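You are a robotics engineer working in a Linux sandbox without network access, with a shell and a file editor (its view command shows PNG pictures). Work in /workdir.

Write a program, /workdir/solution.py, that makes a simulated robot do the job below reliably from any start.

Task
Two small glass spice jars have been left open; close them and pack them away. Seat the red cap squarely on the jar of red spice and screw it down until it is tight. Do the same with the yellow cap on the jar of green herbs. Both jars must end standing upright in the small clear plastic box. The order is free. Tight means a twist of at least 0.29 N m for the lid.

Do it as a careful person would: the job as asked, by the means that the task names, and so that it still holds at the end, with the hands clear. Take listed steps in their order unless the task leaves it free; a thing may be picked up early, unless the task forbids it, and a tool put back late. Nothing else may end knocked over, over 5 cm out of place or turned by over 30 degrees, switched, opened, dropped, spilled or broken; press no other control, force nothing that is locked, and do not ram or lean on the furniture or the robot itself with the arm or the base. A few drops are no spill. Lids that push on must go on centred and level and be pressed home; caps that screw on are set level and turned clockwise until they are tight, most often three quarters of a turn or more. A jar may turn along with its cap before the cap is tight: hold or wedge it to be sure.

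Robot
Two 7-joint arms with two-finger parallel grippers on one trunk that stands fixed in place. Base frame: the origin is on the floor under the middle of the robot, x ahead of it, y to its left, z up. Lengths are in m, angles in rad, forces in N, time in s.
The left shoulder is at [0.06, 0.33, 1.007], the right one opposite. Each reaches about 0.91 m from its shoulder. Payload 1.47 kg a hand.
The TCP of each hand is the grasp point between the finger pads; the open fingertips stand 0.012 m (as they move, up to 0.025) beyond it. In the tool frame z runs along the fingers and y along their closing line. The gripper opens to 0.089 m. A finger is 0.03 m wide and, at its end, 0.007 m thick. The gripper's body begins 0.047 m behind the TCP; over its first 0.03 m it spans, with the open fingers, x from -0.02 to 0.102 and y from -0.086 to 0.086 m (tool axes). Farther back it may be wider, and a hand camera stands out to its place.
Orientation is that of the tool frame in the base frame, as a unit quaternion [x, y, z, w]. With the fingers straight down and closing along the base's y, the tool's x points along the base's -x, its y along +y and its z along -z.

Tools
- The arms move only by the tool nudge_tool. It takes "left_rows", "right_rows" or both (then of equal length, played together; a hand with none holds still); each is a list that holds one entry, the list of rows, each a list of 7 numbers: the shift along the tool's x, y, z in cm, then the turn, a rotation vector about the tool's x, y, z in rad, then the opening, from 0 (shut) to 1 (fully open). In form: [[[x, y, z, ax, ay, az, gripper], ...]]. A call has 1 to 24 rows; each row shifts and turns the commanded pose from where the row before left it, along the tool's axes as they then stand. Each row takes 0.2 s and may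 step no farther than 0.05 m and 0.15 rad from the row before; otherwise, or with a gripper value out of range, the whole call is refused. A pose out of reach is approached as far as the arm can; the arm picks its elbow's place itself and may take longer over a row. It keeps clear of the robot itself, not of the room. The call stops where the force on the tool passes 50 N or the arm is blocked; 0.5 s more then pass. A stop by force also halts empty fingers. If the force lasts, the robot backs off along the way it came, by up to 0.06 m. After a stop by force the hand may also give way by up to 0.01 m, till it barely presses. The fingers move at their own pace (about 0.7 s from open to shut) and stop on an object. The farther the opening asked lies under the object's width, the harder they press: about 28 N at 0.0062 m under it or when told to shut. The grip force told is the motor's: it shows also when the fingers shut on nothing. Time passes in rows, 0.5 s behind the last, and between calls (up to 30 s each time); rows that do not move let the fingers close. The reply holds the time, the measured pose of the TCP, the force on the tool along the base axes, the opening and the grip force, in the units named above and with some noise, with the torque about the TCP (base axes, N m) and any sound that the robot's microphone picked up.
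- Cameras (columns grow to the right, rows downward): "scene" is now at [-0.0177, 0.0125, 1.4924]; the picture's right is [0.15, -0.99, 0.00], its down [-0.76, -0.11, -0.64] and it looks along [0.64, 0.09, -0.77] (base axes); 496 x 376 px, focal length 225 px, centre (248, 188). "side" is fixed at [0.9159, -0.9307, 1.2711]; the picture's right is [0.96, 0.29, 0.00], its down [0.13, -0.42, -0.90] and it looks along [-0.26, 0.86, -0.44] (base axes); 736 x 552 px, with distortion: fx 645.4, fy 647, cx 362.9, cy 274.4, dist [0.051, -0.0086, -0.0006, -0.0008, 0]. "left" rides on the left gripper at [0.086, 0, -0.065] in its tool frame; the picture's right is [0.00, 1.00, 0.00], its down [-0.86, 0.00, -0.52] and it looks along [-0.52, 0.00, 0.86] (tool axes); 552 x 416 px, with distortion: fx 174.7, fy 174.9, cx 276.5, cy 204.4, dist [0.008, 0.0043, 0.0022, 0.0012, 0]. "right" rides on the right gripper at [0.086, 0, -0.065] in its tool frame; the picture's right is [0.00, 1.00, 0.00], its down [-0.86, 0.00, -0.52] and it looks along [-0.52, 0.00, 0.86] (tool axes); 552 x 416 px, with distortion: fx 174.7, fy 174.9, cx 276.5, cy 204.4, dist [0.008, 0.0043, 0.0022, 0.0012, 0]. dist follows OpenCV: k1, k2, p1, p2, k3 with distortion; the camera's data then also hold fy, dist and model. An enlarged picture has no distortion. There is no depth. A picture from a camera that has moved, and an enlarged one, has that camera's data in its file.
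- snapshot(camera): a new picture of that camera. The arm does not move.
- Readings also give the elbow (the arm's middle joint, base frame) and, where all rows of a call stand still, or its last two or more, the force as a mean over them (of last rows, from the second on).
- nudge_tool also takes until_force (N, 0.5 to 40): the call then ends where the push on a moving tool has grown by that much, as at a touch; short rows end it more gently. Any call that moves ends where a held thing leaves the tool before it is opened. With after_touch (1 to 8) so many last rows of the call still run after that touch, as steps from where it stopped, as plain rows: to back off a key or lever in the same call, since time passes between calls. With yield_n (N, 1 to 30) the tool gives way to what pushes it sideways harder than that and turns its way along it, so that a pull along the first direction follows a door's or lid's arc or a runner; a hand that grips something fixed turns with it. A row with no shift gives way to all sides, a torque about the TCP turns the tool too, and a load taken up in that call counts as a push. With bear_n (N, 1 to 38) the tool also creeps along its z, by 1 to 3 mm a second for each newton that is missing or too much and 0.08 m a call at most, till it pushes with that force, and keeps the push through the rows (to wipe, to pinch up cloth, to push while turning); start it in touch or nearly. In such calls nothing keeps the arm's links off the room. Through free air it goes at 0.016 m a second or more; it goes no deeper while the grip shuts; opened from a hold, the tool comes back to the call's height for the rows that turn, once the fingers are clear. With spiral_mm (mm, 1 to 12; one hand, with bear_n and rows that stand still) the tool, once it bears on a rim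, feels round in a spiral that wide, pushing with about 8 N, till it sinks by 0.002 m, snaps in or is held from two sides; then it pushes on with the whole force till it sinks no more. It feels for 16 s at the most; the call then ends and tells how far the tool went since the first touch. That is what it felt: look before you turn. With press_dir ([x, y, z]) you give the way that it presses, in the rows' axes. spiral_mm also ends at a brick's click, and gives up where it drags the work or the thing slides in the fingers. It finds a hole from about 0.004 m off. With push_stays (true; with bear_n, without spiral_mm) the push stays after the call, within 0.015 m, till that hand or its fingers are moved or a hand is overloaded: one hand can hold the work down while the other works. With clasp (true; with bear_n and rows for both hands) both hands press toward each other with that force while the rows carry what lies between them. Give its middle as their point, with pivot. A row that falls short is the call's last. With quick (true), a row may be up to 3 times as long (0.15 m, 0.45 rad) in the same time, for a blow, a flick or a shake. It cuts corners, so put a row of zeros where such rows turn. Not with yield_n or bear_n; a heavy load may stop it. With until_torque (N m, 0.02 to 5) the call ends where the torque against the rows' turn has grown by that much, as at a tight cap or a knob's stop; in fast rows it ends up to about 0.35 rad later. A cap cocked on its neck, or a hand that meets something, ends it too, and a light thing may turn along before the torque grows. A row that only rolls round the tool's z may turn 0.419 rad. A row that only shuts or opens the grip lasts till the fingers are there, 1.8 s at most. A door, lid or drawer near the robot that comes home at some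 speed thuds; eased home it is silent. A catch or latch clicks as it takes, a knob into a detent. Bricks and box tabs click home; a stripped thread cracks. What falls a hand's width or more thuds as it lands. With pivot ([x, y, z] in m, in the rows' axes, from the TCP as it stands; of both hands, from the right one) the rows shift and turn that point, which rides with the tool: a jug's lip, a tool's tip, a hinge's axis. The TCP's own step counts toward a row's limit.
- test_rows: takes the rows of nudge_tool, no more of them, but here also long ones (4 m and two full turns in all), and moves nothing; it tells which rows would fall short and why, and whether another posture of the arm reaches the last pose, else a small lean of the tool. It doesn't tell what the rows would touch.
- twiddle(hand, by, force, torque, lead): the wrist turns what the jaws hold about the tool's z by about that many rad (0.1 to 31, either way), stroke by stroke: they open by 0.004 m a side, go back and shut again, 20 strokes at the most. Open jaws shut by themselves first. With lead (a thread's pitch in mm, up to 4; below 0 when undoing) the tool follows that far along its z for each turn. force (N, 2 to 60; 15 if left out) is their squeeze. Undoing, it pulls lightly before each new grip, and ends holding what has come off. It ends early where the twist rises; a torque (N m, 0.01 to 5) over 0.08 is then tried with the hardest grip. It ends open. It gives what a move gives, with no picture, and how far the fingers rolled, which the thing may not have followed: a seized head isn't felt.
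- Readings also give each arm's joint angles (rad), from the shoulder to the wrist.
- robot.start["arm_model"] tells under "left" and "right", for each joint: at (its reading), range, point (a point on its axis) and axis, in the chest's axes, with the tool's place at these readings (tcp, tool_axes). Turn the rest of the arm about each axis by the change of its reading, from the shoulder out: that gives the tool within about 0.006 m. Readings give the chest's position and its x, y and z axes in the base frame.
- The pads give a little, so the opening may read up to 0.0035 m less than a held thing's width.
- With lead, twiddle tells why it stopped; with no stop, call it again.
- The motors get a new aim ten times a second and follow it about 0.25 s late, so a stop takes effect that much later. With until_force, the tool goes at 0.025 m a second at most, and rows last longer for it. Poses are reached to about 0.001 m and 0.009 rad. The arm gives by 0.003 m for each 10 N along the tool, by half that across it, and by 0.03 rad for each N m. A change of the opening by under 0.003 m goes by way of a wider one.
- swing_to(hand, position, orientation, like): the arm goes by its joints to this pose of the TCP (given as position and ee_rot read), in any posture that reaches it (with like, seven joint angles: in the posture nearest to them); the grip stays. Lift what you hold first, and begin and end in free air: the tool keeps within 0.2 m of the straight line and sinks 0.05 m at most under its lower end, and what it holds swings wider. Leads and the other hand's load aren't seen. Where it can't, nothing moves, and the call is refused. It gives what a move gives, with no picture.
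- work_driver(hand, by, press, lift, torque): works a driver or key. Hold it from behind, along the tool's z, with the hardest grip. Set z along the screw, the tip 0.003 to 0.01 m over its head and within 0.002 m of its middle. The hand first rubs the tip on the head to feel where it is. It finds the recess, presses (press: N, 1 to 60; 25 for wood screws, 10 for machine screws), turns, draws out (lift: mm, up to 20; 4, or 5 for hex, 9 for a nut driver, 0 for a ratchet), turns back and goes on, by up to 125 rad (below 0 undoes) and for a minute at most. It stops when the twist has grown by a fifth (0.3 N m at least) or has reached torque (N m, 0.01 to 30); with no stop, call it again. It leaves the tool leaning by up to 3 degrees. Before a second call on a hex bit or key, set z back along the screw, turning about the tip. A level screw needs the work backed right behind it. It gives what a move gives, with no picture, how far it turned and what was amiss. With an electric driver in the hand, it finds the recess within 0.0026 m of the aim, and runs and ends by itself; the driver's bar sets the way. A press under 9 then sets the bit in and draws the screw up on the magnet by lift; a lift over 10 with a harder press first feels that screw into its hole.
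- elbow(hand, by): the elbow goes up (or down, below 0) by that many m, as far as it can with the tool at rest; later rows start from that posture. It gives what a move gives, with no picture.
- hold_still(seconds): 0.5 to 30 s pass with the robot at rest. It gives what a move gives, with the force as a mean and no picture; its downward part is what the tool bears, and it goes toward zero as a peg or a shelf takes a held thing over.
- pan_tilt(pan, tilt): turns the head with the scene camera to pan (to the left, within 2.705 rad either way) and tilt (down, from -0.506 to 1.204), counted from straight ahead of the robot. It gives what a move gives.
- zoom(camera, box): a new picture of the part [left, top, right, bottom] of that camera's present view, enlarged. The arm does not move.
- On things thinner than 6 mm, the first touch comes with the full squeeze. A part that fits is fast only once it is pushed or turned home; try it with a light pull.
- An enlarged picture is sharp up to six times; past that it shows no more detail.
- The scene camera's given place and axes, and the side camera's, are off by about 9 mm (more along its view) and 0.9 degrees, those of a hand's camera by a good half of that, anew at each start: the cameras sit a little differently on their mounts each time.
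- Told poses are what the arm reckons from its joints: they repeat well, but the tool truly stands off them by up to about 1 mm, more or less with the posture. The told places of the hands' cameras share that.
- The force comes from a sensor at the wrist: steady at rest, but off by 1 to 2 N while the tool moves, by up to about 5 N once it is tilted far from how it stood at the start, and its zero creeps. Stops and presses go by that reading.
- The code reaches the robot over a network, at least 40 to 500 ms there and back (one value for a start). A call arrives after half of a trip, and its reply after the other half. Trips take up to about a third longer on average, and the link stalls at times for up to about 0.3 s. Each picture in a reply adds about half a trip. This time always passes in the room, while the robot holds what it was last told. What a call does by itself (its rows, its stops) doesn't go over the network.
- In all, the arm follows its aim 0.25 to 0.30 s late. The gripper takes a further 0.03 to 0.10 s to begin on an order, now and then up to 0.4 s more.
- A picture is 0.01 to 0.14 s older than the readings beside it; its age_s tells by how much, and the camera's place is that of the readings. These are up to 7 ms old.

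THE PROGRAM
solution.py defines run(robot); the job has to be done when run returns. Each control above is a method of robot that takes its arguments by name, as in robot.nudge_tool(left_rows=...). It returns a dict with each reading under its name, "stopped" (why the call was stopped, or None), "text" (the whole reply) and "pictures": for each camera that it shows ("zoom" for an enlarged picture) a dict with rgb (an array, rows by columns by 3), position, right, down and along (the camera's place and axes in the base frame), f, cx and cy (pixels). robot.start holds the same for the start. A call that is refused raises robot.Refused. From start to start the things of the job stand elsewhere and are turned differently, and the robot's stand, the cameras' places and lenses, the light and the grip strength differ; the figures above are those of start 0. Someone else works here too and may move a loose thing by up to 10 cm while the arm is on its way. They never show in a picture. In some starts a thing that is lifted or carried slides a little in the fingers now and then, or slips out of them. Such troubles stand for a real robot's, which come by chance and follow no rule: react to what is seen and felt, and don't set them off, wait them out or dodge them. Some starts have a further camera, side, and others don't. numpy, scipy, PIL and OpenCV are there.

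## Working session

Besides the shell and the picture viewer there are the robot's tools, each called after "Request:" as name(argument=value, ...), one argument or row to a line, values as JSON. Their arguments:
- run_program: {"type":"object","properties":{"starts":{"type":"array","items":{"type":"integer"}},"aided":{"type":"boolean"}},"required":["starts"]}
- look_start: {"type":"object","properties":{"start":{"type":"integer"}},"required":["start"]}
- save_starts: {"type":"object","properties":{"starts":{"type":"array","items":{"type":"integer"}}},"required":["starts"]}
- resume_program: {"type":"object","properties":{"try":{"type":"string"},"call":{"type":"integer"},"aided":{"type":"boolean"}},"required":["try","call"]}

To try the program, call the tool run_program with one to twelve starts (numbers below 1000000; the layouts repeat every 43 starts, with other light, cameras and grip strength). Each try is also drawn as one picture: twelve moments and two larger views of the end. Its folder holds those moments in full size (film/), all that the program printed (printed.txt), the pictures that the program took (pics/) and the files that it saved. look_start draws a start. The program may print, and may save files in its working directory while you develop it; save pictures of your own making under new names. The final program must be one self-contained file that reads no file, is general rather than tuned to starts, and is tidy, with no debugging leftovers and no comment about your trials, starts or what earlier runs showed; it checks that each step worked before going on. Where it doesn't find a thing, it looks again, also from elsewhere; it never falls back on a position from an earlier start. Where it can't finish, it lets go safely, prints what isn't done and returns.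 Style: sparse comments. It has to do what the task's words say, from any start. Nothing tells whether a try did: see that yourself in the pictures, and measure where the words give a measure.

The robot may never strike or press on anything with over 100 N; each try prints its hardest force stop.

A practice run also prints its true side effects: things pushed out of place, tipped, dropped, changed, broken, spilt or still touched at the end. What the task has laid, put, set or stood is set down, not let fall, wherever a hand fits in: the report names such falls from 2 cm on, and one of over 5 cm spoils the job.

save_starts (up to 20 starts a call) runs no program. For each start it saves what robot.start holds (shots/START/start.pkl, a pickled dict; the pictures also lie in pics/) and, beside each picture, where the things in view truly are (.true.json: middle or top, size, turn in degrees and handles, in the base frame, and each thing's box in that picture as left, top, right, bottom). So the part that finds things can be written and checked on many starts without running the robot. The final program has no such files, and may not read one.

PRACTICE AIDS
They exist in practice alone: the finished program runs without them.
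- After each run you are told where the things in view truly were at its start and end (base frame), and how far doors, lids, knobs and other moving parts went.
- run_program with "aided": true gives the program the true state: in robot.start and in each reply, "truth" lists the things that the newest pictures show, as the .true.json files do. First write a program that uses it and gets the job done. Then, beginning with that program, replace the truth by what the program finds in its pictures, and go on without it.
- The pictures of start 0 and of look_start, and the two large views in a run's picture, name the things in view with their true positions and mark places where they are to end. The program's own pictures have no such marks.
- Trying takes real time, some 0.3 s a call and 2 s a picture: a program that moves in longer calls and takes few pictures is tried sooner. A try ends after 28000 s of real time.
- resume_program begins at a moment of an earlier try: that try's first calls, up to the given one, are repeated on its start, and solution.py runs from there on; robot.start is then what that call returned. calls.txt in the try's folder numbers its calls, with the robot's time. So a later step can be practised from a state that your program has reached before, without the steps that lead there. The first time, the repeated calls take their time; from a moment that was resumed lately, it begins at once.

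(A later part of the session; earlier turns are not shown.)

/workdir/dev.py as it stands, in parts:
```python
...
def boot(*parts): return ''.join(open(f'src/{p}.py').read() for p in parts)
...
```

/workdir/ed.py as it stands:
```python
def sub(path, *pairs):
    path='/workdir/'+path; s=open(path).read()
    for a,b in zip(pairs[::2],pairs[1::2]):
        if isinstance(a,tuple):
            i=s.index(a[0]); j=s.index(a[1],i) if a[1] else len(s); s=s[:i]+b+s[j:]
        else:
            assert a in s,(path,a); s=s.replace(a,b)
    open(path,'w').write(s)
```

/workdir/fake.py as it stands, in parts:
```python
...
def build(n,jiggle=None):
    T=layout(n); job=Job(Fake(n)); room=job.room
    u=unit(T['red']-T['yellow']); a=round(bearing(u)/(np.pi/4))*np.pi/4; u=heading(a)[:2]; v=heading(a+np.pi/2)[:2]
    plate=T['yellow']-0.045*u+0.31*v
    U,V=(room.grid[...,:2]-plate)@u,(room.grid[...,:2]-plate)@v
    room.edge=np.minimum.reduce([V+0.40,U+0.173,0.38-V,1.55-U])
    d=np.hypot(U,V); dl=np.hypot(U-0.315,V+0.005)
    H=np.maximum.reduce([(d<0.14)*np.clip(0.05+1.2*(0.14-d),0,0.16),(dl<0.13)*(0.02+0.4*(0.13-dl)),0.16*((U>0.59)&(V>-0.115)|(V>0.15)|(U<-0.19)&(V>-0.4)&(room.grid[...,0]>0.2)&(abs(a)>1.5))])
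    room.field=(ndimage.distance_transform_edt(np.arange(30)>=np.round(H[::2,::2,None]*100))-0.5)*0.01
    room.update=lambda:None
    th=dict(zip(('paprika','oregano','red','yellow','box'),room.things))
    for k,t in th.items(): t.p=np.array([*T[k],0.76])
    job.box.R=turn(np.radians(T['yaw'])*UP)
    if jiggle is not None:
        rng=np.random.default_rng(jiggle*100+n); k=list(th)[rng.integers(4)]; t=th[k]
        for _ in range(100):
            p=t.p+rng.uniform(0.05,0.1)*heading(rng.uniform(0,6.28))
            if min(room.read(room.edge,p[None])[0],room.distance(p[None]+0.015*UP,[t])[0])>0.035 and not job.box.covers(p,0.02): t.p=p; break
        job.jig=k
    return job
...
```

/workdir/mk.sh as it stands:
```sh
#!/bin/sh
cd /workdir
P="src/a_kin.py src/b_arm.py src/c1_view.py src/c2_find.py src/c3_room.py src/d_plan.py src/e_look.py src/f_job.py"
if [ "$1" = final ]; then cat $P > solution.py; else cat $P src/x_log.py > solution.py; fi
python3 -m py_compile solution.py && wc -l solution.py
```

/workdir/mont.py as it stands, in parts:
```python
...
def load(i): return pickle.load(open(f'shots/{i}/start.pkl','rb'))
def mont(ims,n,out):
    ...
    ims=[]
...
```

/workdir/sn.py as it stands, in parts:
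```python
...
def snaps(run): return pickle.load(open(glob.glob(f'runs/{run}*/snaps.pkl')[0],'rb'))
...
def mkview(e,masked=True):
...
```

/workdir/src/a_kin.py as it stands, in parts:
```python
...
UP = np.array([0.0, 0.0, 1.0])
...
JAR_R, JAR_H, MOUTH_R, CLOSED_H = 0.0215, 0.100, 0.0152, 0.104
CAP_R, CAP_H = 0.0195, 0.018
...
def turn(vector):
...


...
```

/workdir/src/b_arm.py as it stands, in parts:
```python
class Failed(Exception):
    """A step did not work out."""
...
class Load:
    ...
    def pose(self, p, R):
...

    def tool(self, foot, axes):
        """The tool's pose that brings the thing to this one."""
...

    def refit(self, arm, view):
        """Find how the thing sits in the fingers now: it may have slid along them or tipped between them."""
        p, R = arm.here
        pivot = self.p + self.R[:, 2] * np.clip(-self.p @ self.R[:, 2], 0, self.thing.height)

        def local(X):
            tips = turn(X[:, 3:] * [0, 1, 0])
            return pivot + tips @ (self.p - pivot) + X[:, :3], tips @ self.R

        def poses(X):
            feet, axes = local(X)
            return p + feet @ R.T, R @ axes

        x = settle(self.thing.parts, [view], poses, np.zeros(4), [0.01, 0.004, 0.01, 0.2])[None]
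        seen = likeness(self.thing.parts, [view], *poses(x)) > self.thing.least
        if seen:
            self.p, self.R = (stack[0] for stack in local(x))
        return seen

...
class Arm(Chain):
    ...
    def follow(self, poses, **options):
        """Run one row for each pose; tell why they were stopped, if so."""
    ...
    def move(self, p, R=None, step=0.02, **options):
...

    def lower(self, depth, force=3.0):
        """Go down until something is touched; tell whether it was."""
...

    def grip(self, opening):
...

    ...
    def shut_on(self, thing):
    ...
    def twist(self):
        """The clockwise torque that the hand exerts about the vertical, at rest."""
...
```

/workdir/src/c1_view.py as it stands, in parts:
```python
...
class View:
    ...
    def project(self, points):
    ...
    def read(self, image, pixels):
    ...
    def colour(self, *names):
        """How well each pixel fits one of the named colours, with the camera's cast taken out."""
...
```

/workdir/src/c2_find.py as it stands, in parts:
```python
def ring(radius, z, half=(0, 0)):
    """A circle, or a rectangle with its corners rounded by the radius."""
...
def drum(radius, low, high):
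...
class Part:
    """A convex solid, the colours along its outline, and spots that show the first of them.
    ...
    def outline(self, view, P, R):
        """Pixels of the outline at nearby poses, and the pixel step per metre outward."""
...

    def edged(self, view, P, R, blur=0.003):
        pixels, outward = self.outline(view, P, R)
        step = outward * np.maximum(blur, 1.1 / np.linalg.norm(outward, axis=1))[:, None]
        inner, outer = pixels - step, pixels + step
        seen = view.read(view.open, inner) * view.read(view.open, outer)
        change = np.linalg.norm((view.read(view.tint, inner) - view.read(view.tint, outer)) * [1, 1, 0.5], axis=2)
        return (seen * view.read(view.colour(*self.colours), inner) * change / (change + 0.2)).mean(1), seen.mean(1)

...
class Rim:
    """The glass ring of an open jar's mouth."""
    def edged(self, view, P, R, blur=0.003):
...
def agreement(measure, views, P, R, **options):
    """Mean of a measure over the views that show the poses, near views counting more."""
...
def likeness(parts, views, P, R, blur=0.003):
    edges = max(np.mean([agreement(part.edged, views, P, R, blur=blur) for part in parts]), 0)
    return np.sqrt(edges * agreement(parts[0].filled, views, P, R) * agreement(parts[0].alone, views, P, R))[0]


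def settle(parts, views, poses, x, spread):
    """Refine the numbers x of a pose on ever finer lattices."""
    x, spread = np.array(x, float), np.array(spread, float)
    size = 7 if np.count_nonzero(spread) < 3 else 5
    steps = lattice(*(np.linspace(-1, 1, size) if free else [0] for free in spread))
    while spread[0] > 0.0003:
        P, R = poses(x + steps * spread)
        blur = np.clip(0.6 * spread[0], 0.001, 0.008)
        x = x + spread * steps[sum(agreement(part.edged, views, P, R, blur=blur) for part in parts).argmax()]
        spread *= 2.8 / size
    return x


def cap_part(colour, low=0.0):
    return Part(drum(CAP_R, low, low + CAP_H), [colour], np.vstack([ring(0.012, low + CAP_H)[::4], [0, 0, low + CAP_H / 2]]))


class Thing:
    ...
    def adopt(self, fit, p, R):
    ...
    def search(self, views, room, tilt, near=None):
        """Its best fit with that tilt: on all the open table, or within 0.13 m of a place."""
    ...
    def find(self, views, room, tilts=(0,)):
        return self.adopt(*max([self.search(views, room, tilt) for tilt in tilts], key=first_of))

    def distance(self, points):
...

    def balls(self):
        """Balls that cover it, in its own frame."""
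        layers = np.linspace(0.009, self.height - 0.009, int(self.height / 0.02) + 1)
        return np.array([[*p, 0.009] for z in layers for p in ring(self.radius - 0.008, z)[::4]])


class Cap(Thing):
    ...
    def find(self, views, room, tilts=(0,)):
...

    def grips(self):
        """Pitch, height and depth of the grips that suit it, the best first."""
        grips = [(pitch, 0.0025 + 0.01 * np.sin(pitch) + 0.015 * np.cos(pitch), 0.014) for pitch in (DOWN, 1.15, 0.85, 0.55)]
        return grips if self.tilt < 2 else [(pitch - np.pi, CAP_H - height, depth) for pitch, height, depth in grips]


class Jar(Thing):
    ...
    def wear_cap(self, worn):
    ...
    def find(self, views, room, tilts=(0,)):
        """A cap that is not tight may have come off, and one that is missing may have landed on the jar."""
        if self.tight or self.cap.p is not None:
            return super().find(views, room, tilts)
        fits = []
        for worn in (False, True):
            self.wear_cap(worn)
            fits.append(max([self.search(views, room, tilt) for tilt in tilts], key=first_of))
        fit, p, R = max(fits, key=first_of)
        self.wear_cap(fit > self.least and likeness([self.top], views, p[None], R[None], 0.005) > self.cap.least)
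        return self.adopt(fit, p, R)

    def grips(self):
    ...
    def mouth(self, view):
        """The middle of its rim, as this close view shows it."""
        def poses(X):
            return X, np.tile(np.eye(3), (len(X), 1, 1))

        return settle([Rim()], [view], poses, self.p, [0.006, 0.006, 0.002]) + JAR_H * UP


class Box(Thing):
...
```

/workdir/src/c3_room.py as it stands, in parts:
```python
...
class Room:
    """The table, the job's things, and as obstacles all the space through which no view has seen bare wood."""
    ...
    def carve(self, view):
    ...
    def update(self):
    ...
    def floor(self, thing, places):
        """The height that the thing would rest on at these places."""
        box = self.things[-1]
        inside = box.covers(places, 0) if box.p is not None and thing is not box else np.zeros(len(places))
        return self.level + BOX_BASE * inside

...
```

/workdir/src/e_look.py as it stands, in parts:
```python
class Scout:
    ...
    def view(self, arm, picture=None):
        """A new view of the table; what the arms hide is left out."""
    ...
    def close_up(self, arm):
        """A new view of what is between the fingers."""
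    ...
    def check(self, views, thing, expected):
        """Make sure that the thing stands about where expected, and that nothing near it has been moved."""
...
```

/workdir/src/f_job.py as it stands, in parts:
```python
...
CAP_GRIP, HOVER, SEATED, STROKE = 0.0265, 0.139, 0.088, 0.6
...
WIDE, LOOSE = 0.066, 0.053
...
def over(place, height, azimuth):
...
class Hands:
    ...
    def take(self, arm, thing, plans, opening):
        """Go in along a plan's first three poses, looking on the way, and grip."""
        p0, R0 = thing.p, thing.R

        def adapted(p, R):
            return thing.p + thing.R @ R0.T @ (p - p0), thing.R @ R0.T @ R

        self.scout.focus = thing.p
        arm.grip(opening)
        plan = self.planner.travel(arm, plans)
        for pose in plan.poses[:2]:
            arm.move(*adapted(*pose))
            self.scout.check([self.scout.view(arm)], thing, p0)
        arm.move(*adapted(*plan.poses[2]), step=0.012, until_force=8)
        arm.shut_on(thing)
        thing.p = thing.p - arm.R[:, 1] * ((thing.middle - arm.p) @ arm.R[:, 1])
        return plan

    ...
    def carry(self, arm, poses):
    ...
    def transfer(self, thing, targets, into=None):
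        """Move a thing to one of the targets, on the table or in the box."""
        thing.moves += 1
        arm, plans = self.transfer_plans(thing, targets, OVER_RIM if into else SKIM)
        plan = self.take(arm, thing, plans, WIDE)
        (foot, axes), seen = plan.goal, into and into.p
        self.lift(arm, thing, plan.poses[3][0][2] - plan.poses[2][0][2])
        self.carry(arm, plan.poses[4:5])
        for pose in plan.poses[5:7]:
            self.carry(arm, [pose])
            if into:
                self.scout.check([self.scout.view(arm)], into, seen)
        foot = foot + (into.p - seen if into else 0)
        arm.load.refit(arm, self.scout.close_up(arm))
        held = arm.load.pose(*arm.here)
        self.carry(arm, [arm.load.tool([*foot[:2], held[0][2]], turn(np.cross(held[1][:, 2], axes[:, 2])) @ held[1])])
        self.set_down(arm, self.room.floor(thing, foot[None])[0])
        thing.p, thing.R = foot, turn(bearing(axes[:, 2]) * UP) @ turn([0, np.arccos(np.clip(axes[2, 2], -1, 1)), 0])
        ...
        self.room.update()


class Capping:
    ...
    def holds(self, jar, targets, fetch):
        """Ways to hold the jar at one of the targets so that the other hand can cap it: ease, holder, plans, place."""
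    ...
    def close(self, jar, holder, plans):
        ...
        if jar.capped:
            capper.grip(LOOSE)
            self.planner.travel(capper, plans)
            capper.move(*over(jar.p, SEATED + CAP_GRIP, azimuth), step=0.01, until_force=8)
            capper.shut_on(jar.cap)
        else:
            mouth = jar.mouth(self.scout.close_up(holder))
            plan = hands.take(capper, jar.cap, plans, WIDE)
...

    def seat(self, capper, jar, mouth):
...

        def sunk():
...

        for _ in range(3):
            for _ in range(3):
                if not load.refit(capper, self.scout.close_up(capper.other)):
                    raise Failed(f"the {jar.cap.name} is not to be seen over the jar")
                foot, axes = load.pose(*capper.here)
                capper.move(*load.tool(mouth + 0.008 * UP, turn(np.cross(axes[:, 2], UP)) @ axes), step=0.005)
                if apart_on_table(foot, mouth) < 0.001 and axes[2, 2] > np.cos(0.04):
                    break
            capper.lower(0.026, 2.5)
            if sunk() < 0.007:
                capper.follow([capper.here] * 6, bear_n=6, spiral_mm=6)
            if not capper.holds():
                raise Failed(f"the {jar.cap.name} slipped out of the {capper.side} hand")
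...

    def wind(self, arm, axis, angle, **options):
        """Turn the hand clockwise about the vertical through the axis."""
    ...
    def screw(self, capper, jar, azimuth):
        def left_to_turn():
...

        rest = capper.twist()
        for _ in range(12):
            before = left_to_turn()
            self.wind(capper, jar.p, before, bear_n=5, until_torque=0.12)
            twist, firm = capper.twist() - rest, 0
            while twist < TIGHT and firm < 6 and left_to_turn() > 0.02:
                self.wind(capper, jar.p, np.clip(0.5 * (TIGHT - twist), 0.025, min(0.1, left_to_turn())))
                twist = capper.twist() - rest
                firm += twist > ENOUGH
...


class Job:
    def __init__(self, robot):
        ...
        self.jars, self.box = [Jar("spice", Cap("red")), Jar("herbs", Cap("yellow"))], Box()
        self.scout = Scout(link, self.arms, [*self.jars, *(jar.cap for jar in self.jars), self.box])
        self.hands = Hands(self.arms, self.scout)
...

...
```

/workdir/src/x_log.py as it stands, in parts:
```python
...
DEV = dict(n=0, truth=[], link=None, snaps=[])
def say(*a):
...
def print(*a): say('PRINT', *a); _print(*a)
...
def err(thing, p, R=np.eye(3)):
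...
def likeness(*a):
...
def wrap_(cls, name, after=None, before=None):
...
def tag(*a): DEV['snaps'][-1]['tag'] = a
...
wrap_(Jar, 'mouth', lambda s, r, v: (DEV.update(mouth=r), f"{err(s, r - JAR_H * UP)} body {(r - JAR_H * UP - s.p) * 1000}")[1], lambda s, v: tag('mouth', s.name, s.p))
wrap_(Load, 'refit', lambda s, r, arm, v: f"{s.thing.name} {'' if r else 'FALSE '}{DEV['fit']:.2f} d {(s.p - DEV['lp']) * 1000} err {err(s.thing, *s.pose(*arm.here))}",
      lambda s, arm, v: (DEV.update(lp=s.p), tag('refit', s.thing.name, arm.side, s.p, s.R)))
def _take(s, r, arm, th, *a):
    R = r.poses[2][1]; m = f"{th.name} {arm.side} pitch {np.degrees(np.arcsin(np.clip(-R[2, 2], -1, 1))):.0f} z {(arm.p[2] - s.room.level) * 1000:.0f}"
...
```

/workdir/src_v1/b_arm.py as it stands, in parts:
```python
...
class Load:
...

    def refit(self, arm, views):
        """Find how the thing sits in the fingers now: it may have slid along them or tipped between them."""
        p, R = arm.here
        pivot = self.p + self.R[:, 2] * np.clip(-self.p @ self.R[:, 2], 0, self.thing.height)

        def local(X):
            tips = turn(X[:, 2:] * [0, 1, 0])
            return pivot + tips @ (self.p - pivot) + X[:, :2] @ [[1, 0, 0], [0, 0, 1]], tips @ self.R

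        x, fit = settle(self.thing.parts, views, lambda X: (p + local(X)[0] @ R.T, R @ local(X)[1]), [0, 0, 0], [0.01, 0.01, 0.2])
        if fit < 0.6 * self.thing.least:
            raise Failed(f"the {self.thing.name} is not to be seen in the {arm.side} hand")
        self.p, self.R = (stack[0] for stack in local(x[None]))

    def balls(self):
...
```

```bash
cd /workdir && grep -n "refit\|mouth\|seat\|lower" runs/016_start6/log.txt | cut -c1-220 | head -40; NO=1 python3 sn.py 016_start6 3 12 15 16 41 42 48; cat dev.py | head -60
```

```text
10:[ 109 #49 s12] mouth [-1.6  0.6  1.9] tilt 0/0 body [2.8 2.8 2.4] 
14:[ 134 #63 s15] refit red cap 0.73 d [ 0.7 -1.4  3.9] err [ 2.4  3.  -4.1] tilt 0/13 
15:[ 135 #65 s16] refit red cap 0.77 d [ 5.3 -0.7 12.4] err [ 11.1  10.4 -15.1] tilt 13/14 
16:[ 137 #67 s17] refit red cap 0.57 d [-2.9 -0.4 17.8] err [ 21.5  16.9 -29.1] tilt 27/22 
17:[ 143 #69 s17] lower False z 146.4 
19:[ 162 #72 s18] refit red cap 0.47 d [-5.9  8.  17.3] err [ 39.   20.1 -35.4] tilt 46/8 
22:[ 176 #78 s18] lower True z 26.1 
77:[ 436 #178 s38] mouth [-0.2 -0.1  1.6] tilt 0/0 body [2.6 4.  2. ] 
92:[ 459 #192 s41] refit yellow cap 0.81 d [ 0.7 -1.6  2.6] err [ 0.8  3.4 -3.3] tilt 0/11 
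94:[ 460 #194 s42] refit yellow cap 0.72 d [ 4.2  0.4 11.3] err [  6.6  10.7 -12.8] tilt 11/14 
96:[ 462 #196 s43] refit yellow cap 0.61 d [ 0.  -0.7 17.9] err [ 13.6  22.  -26.9] tilt 25/20 
104:[ 476 #202 s43] lower True z 26.1 
134:[ 545 #231 s48] refit yellow cap 0.77 d [-10.8   0.1   9.9] err [  9.3  -0.2 -10.5] tilt 1/10 
137:[ 549 #233 s48] lower True z 29.4 
57
import sys,time,pickle,glob,os,json
from mont import mont
from lay import truth
def boot(*parts): return ''.join(open(f'src/{p}.py').read() for p in parts)
def truths(log,n):
    o=truth(n%43); T={'paprika':o['paprika'][:2],'oregano':o['oregano'][:2],'box':o['box'],'yaw':o['yaw']}
    l={tuple(t['centre'][:2]) for e in log for t in e['truth'] or [] if t['name']=='lid'}|{tuple(p[:2]) for p in o['lids']}
    l=sorted(l,key=lambda p:p[1]); T['red'],T['yellow']=l[0],l[-1]
    return T
def scatter(sets,xr,yr,size=520):
    import numpy as np,cv2
    im=np.full((size,size,3),255,np.uint8)
    X=lambda x:int((x-xr[0])/(xr[1]-xr[0])*size); Y=lambda y:int((yr[1]-y)/(yr[1]-yr[0])*size)
    for r,ax in ((xr,0),(yr,1)):
        st=0.1 if r[1]-r[0]<1.6 else 0.2 if r[1]-r[0]<2.6 else 0.5
        for t in np.arange(np.ceil(r[0]/st)*st,r[1],st):
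            if ax==0: cv2.line(im,(X(t),0),(X(t),size),(220,220,220)); cv2.putText(im,f'{t:.1f}',(X(t)-10,size-4),0,0.35,(0,0,0))
            else: cv2.line(im,(0,Y(t)),(size,Y(t)),(220,220,220)); cv2.putText(im,f'{t:.1f}',(2,Y(t)+3),0,0.35,(0,0,0))
    for x,y,c in sets:
        for a,b in zip(x,y):
            if np.isfinite(a+b) and abs(a)<99 and abs(b)<99: cv2.circle(im,(X(a),Y(b)),1,c,-1)
    return im
```

View /workdir/v/a.png

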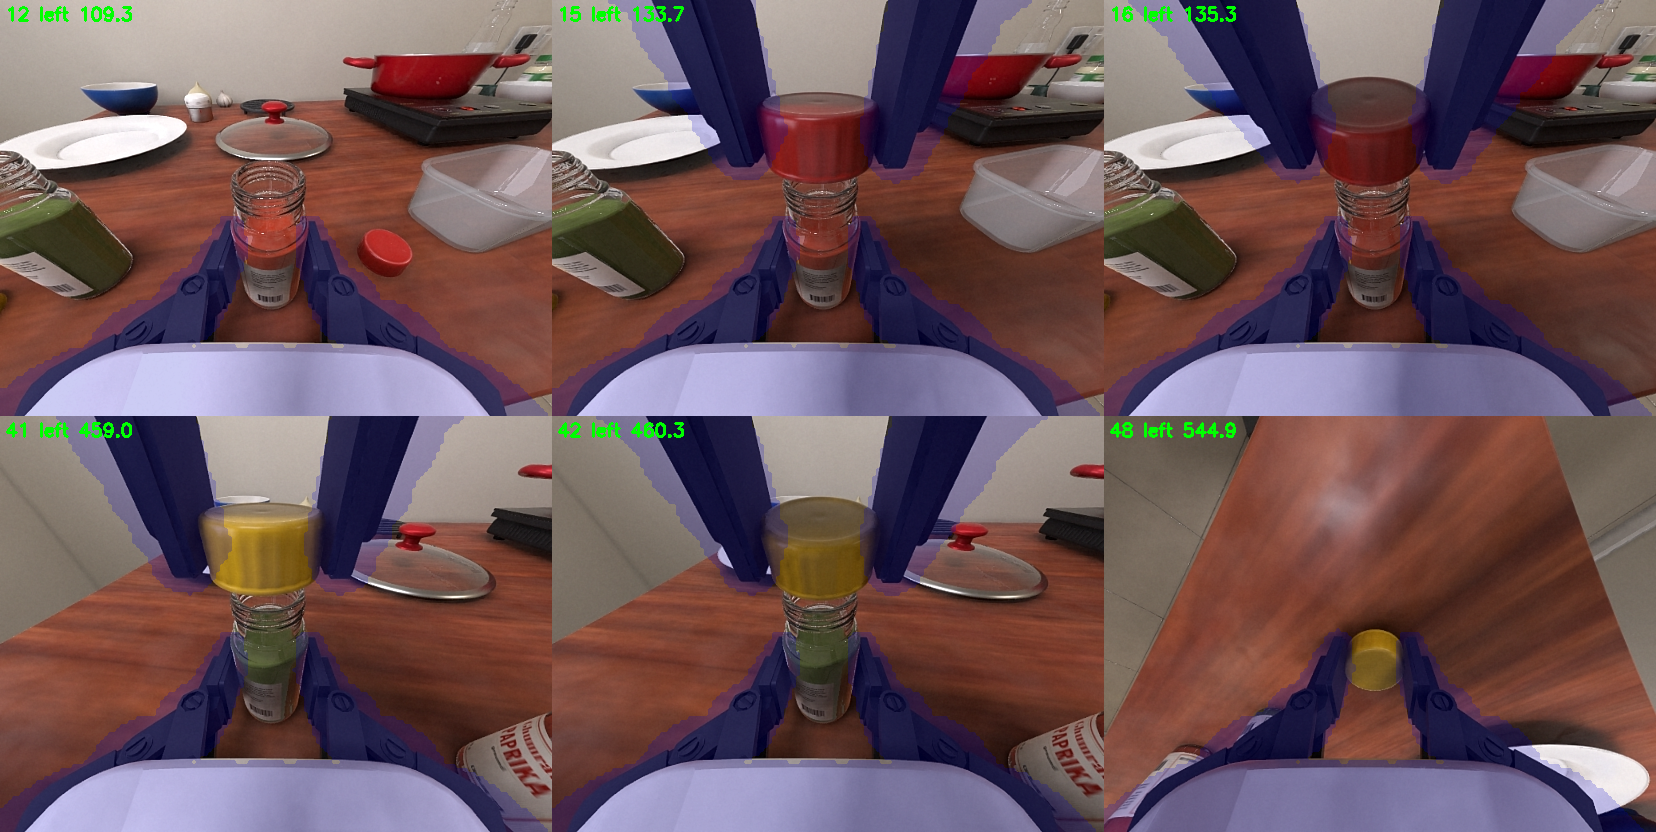

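```bash
cd /workdir && cat > t18.py <<'E'
from sn import *
S=snaps('016_start6'); ims=[]
for k,k0 in ((15,15),(16,15),(17,15),(41,41),(42,41),(43,41),(48,48)):
    e=S[k]; v=mkview(e,False); _,name,side,lp,lR=S[k0]['tag']; q,w,p,R,m,c=e['state'][side]
    P,A=p+R@lp,R@lR
    t=min([t for t in e['truth'] if t['name']=='lid'],key=lambda t:np.linalg.norm(t['centre']-P))
    print(k,np.round((P+A[:,2]*0.009-t['centre'])*1000,1),t['tilt'],np.round(lp*1000,1),np.linalg.norm(P-v.eye).round(3))
    c=v.project(P+A[:,2]*0.009); h=70 if k!=48 else 45; Z=420/(2*h)
    M=np.array([[Z,0,210-Z*c[0]],[0,Z,210-Z*c[1]]]); im=cv2.warpAffine(v.rgb,M,(420,420),flags=cv2.INTER_CUBIC).clip(0,255).astype(np.uint8)
    for x,y in v.project(drum(CAP_R,0,CAP_H)@A.T+P)@M[:,:2].T+M[:,2]: cv2.circle(im,(int(x*16),int(y*16)),20,(0,255,255),-1,16,4)
    ims.append(im)
mont(ims,4,'v/a.png')
E
python3 t18.py
```

```text
15 [0.9 0.3 0. ] 0 [ 0.4 -0.  26.3] 0.069
16 [ 0.8  1.  -0.5] 13 [ 0.4 -0.  26.3] 0.071
17 [ 1.5  0.6 -0.3] 27 [ 0.4 -0.  26.3] 0.057
41 [ 0.5  0.5 -0.5] 0 [-0.5  0.1 26.4] 0.068
42 [ 0.7  0.9 -0. ] 11 [-0.5  0.1 26.4] 0.073
43 [ 0.4  0.9 -0.5] 25 [-0.5  0.1 26.4] 0.061
48 [ 0.1 -0.3 -0.5] 1 [-0.3 -0.  26.3] 0.126
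```

View /workdir/v/a.png

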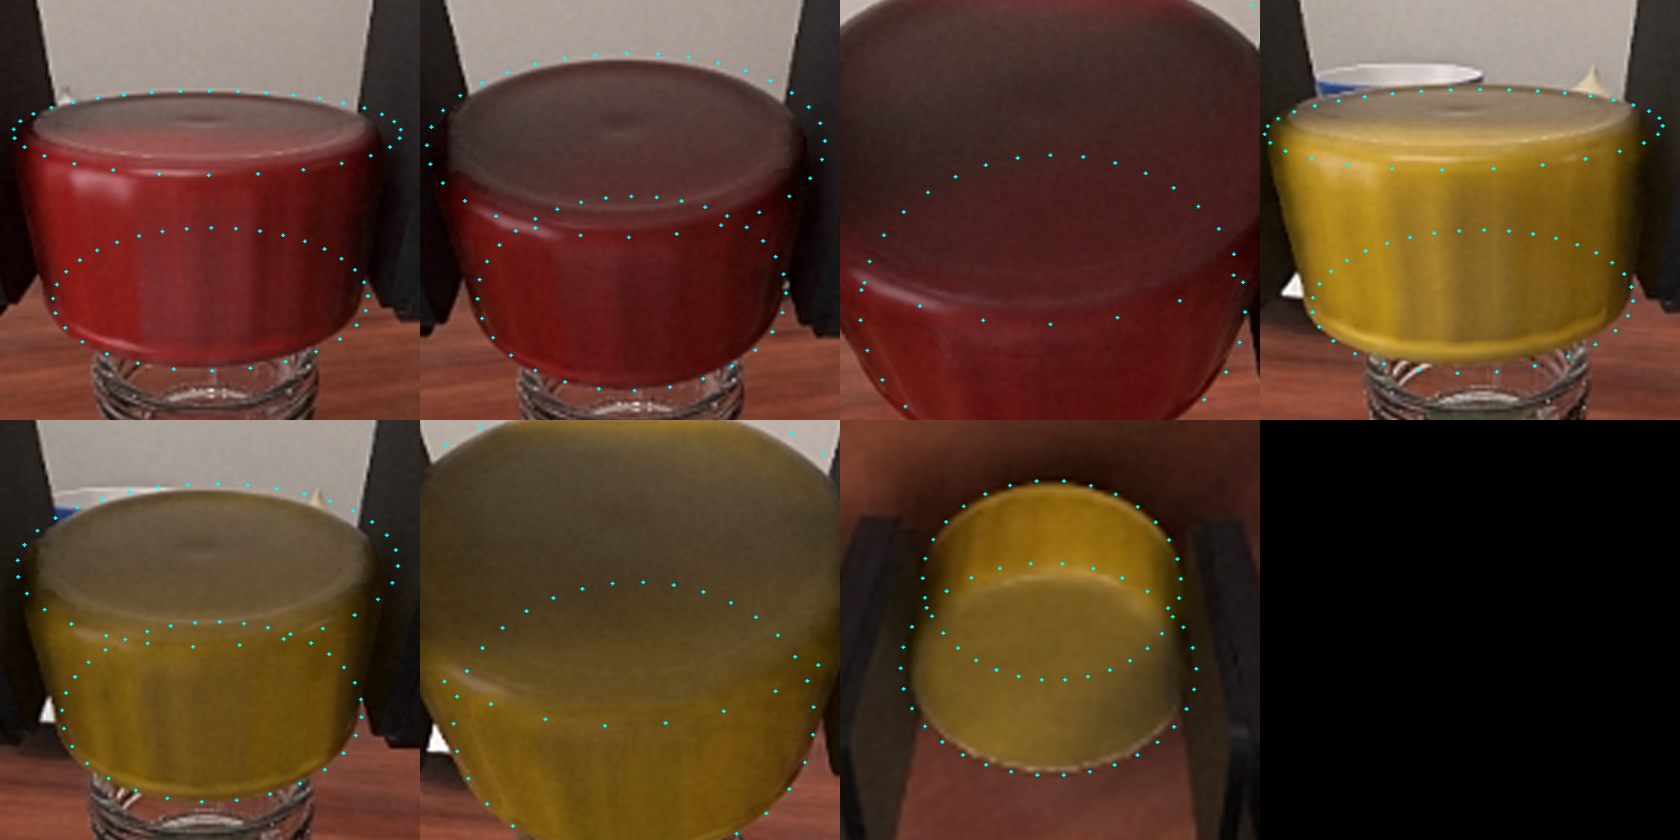

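```bash
cd /workdir && python3 - <<'E'
from ed import sub
sub('src/c2_find.py',
'''    def edged(self, view, P, R, blur=0.003):
        pixels, outward = self.outline(view, P, R)''','''    def edged(self, view, P, R, blur=0.003, glare=0.0):
        """Glare is how much an edge counts that has none of its colours."""
        pixels, outward = self.outline(view, P, R)''',
'''        return (seen * view.read(view.colour(*self.colours), inner) * change / (change + 0.2)).mean(1), seen.mean(1)''',
'''        colour = np.maximum(view.read(view.colour(*self.colours), inner), glare)
        return (seen * colour * change / (change + 0.2)).mean(1), seen.mean(1)''',
'''    def edged(self, view, P, R, blur=0.003):
        pixel =''','''    def edged(self, view, P, R, blur=0.003, glare=0.0):
        pixel =''',
'''def settle(parts, views, poses, x, spread):''','''def settle(parts, views, poses, x, spread, glare=0.0):''',
'''agreement(part.edged, views, P, R, blur=blur) for part in parts).argmax()]''','''agreement(part.edged, views, P, R, blur=blur, glare=glare) for part in parts).argmax()]''',
'''    return Part(drum(CAP_R, low, low + CAP_H), [colour], np.vstack''','''    corners = np.vstack([drum(CAP_R - 0.0003, low + 0.0005, low + CAP_H - 0.002), ring(CAP_R - 0.0018, low + CAP_H)])
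    return Part(corners, [colour], np.vstack''')
E
cat > t19.py <<'E'
from sn import *
np.set_printoptions(precision=1,suppress=True,linewidth=200)
S=snaps('016_start6')
for k,k0 in ((15,15),(16,15),(17,15),(41,41),(42,41),(43,41),(48,48)):
    e=S[k]; v=mkview(e,False); _,name,side,lp,lR=S[k0]['tag']; q,w,p,R,m,c=e['state'][side]
    cap=Cap(name.split()[0]); out=[]
    for g in (0,0.5,0.8,1):
      for off in ([0,0,0,0],[0.004,0,-0.004,0.15]):
        def poses(X):
            tips=turn(X[:,3:]*[0,1,0]); piv=lp+lR[:,2]*0.012
            return p+(piv+tips@(lp-piv)+X[:,:3])@R.T, R@tips@lR
        x=settle(cap.parts,[v],poses,off,[0.006,0.002,0.006,0.2],g)
        out.append(str(x*[1000,1000,1000,57.3]))
    print(k,*out)
E
python3 t19.py
```

```text
15 [  2.8  -1.3   4.5 -13.1] [  2.8  -1.2   4.5 -13.1] [  2.8  -1.3   4.5 -13.1] [  2.8  -1.2   4.5 -13.1] [  2.5  -1.2   4.3 -13.4] [  2.8  -1.2   4.5 -13.1] [  2.   -1.2   4.2 -13.1] [  1.5  -1.3   3.8 -13.4]
16 [  6.8  -1.4  12.3 -23.5] [ 3.6 -1.6  6.7 27. ] [ 2.  -1.3  3.2 12.3] [ 1.8 -1.3  3.2 12.7] [ 0.4 -0.7  1.4  5.7] [ 1.8 -0.9  3.2 12.7] [ 1.  -1.1  2.4 10.5] [ 0.  -0.8  1.2  6.3]
17 [-0.4 -1.1  2.8 11.1] [-0.4 -0.9  6.  33.3] [-0.8 -1.2  2.2  9.4] [-0.9 -1.1  3.4 17.3] [-0.5 -1.   1.4  5.9] [-1.4 -0.8  2.6 13.7] [-1.  -0.8  1.4  6.9] [-1.3 -0.4  1.   6.3]
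41 [  1.9  -1.5   2.9 -10.7] [  1.8  -1.5   2.8 -11.1] [  1.9  -1.5   2.9 -10.7] [  1.8  -1.5   2.8 -11.1] [ 1.9 -1.5  2.  -7.7] [  1.8  -1.5   2.8 -11.1] [  0.6  -1.    2.1 -11.2] [  0.8  -1.    2.1 -11.4]
42 [  5.4  -1.1  11.1 -25.2] [ 4.4 -1.7  5.7 19.1] [  5.4  -1.1  11.1 -25.2] [ 2.4 -1.   3.2 10.5] [ 2.2 -1.1  3.  10.5] [ 1.7 -0.9  2.7  9.5] [-0.  -0.7  0.9  4.1] [ 0.6 -0.7  1.5  6.3]
43 [-0.6 -0.1  2.8 15.7] [-0.4 -0.6  5.3 32. ] [-0.3 -0.4  0.8  5.4] [-1.9  0.4  3.7 26.4] [-0.6 -0.3  0.8  7.3] [-1.3 -0.4  2.2 16.3] [-0.5 -0.3  0.1  2.7] [-1.3 -0.4  2.2 16.3]
48 [-5.9  0.2  6.3 -8.5] [-5.5 -0.1  5.7 -5.8] [-4.5 -0.4  5.1 -9. ] [ -1.    0.7   2.6 -12. ] [  0.1   0.3   1.6 -12.2] [ 0.8  0.  -0.1 -5. ] [ 1.3 -0.1  0.  -6.6] [ 0.9  0.   0.1 -4.2]
```

```bash
cd /workdir && python3 - <<'E'
from ed import sub
sub('src/b_arm.py',
('    def refit(self, arm, view):','    def balls(self):'),
'''    def refit(self, arm, views):
        """Find how far the thing has slid in the fingers; tell whether it is still to be seen there."""
        p, R = arm.here

        def poses(X):
            return p + X @ R.T, np.tile(R @ self.R, (len(X), 1, 1))

        x = settle(self.thing.parts, views, poses, self.p, [0.008, 0.003, 0.008], glare=0.7)
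        seen = likeness(self.thing.parts, views, *poses(x[None])) > 0.7 * self.thing.least
        if seen:
            self.p = x
        return seen

''')
sub('src/c2_find.py',
'''    edges = max(np.mean([agreement(part.edged, views, P, R, blur=blur) for part in parts]), 0)
''','''    edges = [max(agreement(part.edged, views, P, R, blur=blur)[0], 0) for part in parts]
    edges = np.mean(edges) if isinstance(parts[-1], Rim) else np.prod(edges) ** (1 / len(edges))
''',
'''        return settle([Rim()], [view], poses, self.p, [0.006, 0.006, 0.002]) + JAR_H * UP''',
'''        return np.append(settle([Rim()], [view], poses, self.p, [0.006, 0.006, 0.002])[:2], self.p[2] + JAR_H)''')
sub('src/c3_room.py','box = self.things[-1]','box = self.things[0]')
sub('src/f_job.py',
'''[*self.jars, *(jar.cap for jar in self.jars), self.box]''','''[self.box, *(jar.cap for jar in self.jars), *self.jars]''',
'''        for pose in plan.poses[:2]:
            arm.move(*adapted(*pose))
            self.scout.check([self.scout.view(arm)], thing, p0)
        arm.move(*adapted(*plan.poses[2]), step=0.012, until_force=8)
''','''        for pose in plan.poses[1:3]:
            self.scout.check([self.scout.view(arm)], thing, p0)
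            arm.move(*adapted(*pose), step=0.012, until_force=8)
''',
'''        arm.load.refit(arm, self.scout.close_up(arm))
        held = arm.load.pose(*arm.here)
        self.carry(arm, [arm.load.tool([*foot[:2], held[0][2]], turn(np.cross(held[1][:, 2], axes[:, 2])) @ held[1])])
''','''        held = arm.load.pose(*arm.here)
        self.carry(arm, [arm.load.tool([*foot[:2], held[0][2]], held[1])])
''',
'''            capper.move(*over(jar.p, SEATED + CAP_GRIP, azimuth), step=0.01, until_force=8)
            capper.shut_on(jar.cap)
''','''            capper.move(*over(jar.p, SEATED + CAP_GRIP, azimuth), step=0.01, until_force=8)
''',
('''        for _ in range(3):
            for _ in range(3):''','''            if not capper.holds():'''),
'''        for _ in range(3):
            if not load.refit(capper, [self.scout.close_up(arm) for arm in self.hands.arms]):
                raise Failed(f"the {jar.cap.name} is not to be seen over the jar")
            capper.move(*load.tool(mouth + 0.005 * UP, load.pose(*capper.here)[1]), step=0.005, until_force=5)
            if not capper.lower(0.026, 2.5):
                raise Failed(f"the {jar.cap.name} did not meet the jar")
            if sunk() < 0.007:
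                capper.follow([capper.here] * 6, bear_n=6, spiral_mm=6)
''',
('''        rest = capper.twist()
        for _ in range(12):''','''            self.wind(capper, jar.p, before'''),
'''        for _ in range(12):
            capper.grip(LOOSE)
            capper.move(*over(jar.p, SEATED + CAP_GRIP, azimuth + STROKE))
            rest = capper.twist()
            capper.shut_on(jar.cap)
            before = left_to_turn()
''',
'''                return
            capper.grip(LOOSE)
            capper.move(*over(jar.p, SEATED + CAP_GRIP, azimuth + STROKE))
            rest = capper.twist()
            capper.shut_on(jar.cap)
''','''                return
''')
sub('fake.py',"('paprika','oregano','red','yellow','box')","('box','red','yellow','paprika','oregano')","k=list(th)[rng.integers(4)]","k=list(th)[rng.integers(5)]")
sub('src/x_log.py',
'''err {err(s.thing, *s.pose(*arm.here))}",
      lambda s, arm, v: (DEV.update(lp=s.p), tag(''','''err {DEV['e0']} -> {err(s.thing, *s.pose(*arm.here))}",
      lambda s, arm, v: (DEV.update(lp=s.p, e0=err(s.thing, *s.pose(*arm.here))), tag(''',
'''def _take(s''','''def _sd(s, arm, floor):
    s.scout.close_up(arm); tag('held', arm.load.thing.name, arm.side, arm.load.p, arm.load.R); say('held', err(arm.load.thing, *arm.load.pose(*arm.here)))
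wrap_(Hands, 'set_down', before=_sd)
def _take(s''')
E
grep -n "def \|^[A-Z]" t11.py | head; cat > t20.py <<'E'
from sn import *
exec(boot('c3_room'))
np.set_printoptions(precision=3,suppress=True,linewidth=200)
S=snaps('016_start6'); room=Room(S[20]['level'],[Box()])
for e in S[:10]: 
    v=mkview(e); room.carve(v)
room.update()
for idx in ((19,20),(19,20,21),(21,22,23,24,25)):
    V=[mkview(S[k]) for k in idx]
    print(idx,[(t['name'],t['centre'],t.get('tilt')) for t in S[idx[-1]]['truth'] if t['name'] in('lid','paprika jar')])
    j=Jar('spice',Cap('red'))
    for worn in (False,True):
        j.wear_cap(worn)
        for tilt in j.TILTS:
            f,p,R=j.search(V,room,tilt); print(' ',worn,round(tilt,1),round(f,2),p)
    for tilt in (0,np.pi/2): f,p,R=j.cap.search(V,room,tilt); print('  cap',round(tilt,1),round(f,2),p)
E
python3 t20.py
```

```text
4:def fit(*a):
6:Thing.fit=fit
8:C=pickle.load(open('cache.pkl','rb'))
(19, 20) [('paprika jar', [0.532, -0.001, 0.81], 0), ('lid', [0.396, 0.156, 0.769], 0), ('lid', [0.608, -0.07, 0.769], 0)]
  False 0 0.43 [ 0.532 -0.001  0.76 ]
  False 1.6 0.27 [ 0.534 -0.06   0.781]
  True 0 0.16 [ 0.547 -0.037  0.76 ]
  True 1.6 0.45 [ 0.677 -0.13   0.781]
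  cap 0 0.77 [ 0.609 -0.07   0.76 ]
  cap 1.6 0.7 [ 0.596 -0.071  0.779]
(19, 20, 21) [('paprika jar', [0.532, -0.001, 0.81], 0), ('lid', [0.608, -0.07, 0.769], 0), ('lid', [0.396, 0.156, 0.769], 0)]
  False 0 0.43 [ 0.532 -0.001  0.76 ]
  False 1.6 0.3 [ 0.534 -0.06   0.781]
  True 0 0.16 [ 0.588 -0.074  0.76 ]
  True 1.6 0.46 [ 0.678 -0.13   0.781]
  cap 0 0.79 [ 0.609 -0.069  0.76 ]
  cap 1.6 0.74 [ 0.596 -0.074  0.779]
(21, 22, 23, 24, 25) [('paprika jar', [0.532, -0.001, 0.81], 0), ('lid', [0.608, -0.07, 0.769], 0), ('lid', [0.396, 0.156, 0.769], 0)]
  False 0 0.44 [ 0.532 -0.001  0.76 ]
  False 1.6 0.3 [ 0.533 -0.06   0.781]
  True 0 0.15 [ 0.588 -0.074  0.76 ]
  True 1.6 0.48 [ 0.532 -0.001  0.781]
  cap 0 0.81 [ 0.609 -0.07   0.76 ]
  cap 1.6 0.74 [ 0.596 -0.073  0.779]
```

```bash
cd /workdir && python3 - <<'E'
from ed import sub
sub('src/c2_find.py',
'''    edges = [max(agreement(part.edged, views, P, R, blur=blur)[0], 0) for part in parts]
    edges = np.mean(edges) if isinstance(parts[-1], Rim) else np.prod(edges) ** (1 / len(edges))
''','''    edges = max(np.mean([agreement(part.edged, views, P, R, blur=blur) for part in parts]), 0)
''',
'''        return self.adopt(*max([self.search(views, room, tilt) for tilt in tilts], key=first_of))
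''','''        return self.adopt(*max([self.search(views, room, tilt) for tilt in tilts], key=self.credit))

    def credit(self, found):
        """Things stay upright more often than not."""
        fit, _, R = found
        return fit and fit * (0.95 + 0.05 * R[2, 2])
''',
('''        """A cap that is not tight may have come off''','''    def grips(self):
        heights'''),
'''        """A cap that is neither tight nor on the table may sit on the jar."""
        if not self.tight and self.cap.p is None:
            self.wear_cap(True)
            fit, p, R = self.search(views, room, 0)
            if fit > self.cap.least and likeness([self.top], views, p[None], R[None], 0.005) > self.cap.least:
                return self.adopt(fit, p, R)
            self.wear_cap(False)
        return super().find(views, room, tilts)

''')
E
grep -h "confirm jar" runs/013*/log.txt runs/014*/log.txt runs/016*/log.txt | awk '{print $7,$8}' | sort | uniq -c | awk '{printf "%s:%s(%s) ",$2,$3,$1}'; echo; ./mk.sh
```

```text
herbs:True(7) of:herbs(6) of:spice(4) spice:False(3) spice:True(14) 
1673 solution.py
grep: runs/013*/log.txt: No such file or directory
```

Request:
run_program(
  starts=[6],
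  aided=true,
)

```text
start 6: the program ran to its end; ended at 674 s after 300 calls; force stops 0; side effects: none; picture: runs/017_start6/film.png
truly, at the start (base frame, m): paprika jar middle [0.533, -0.003, 0.81], turned -151.0 degrees; oregano jar middle [0.46, 0.12, 0.81], turned -150.0 degrees; food box top [0.728, -0.149, 0.764], turned 143.0 degrees; lid middle [0.396, 0.156, 0.769], turned -45.0 degrees; serving plate middle [0.583, 0.407, 0.772], turned -45.0 degrees; lid middle [0.608, -0.07, 0.769], turned -45.0 degrees; left table drawer middle [0.6, 0.106, 0.661], slid to 0.0 (shut 0.0, open 0.32); food box middle [0.728, -0.149, 0.79], turned 143.0 degrees; glass pan lid middle [0.802, 0.181, 0.796], turned -15.0 degrees
truly, at the end (base frame, m): paprika jar middle [0.748, -0.167, 0.814], turned -151.0 degrees; oregano jar middle [0.697, -0.126, 0.814], turned -151.0 degrees; food box top [0.728, -0.149, 0.764], turned 143.0 degrees; serving plate middle [0.583, 0.407, 0.772], turned -45.0 degrees
truly, parts that move: left table drawer slides from 0 (shut) to 320 (open) mm: 0 at the start, 0 to 0 on the way, 0 at the end; less heat key slides from 0 (shut) to 2 (open) mm: -0 at the start, -0 to -0 on the way, -0 at the end; more heat key slides from 0 (shut) to 2 (open) mm: -0 at the start, -0 to -0 on the way, -0 at the end; dial turns from 0 (shut) to 355 (open) degrees: 0 at the start, 0 to 0 on the way, 0 at the end; hob power key slides from 0 (shut) to 2 (open) mm: -0 at the start, -0 to -0 on the way, -0 at the end
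Looking again: the jar of spice has been moved.
Looking again: the right hand did not get there: out of reach.
```

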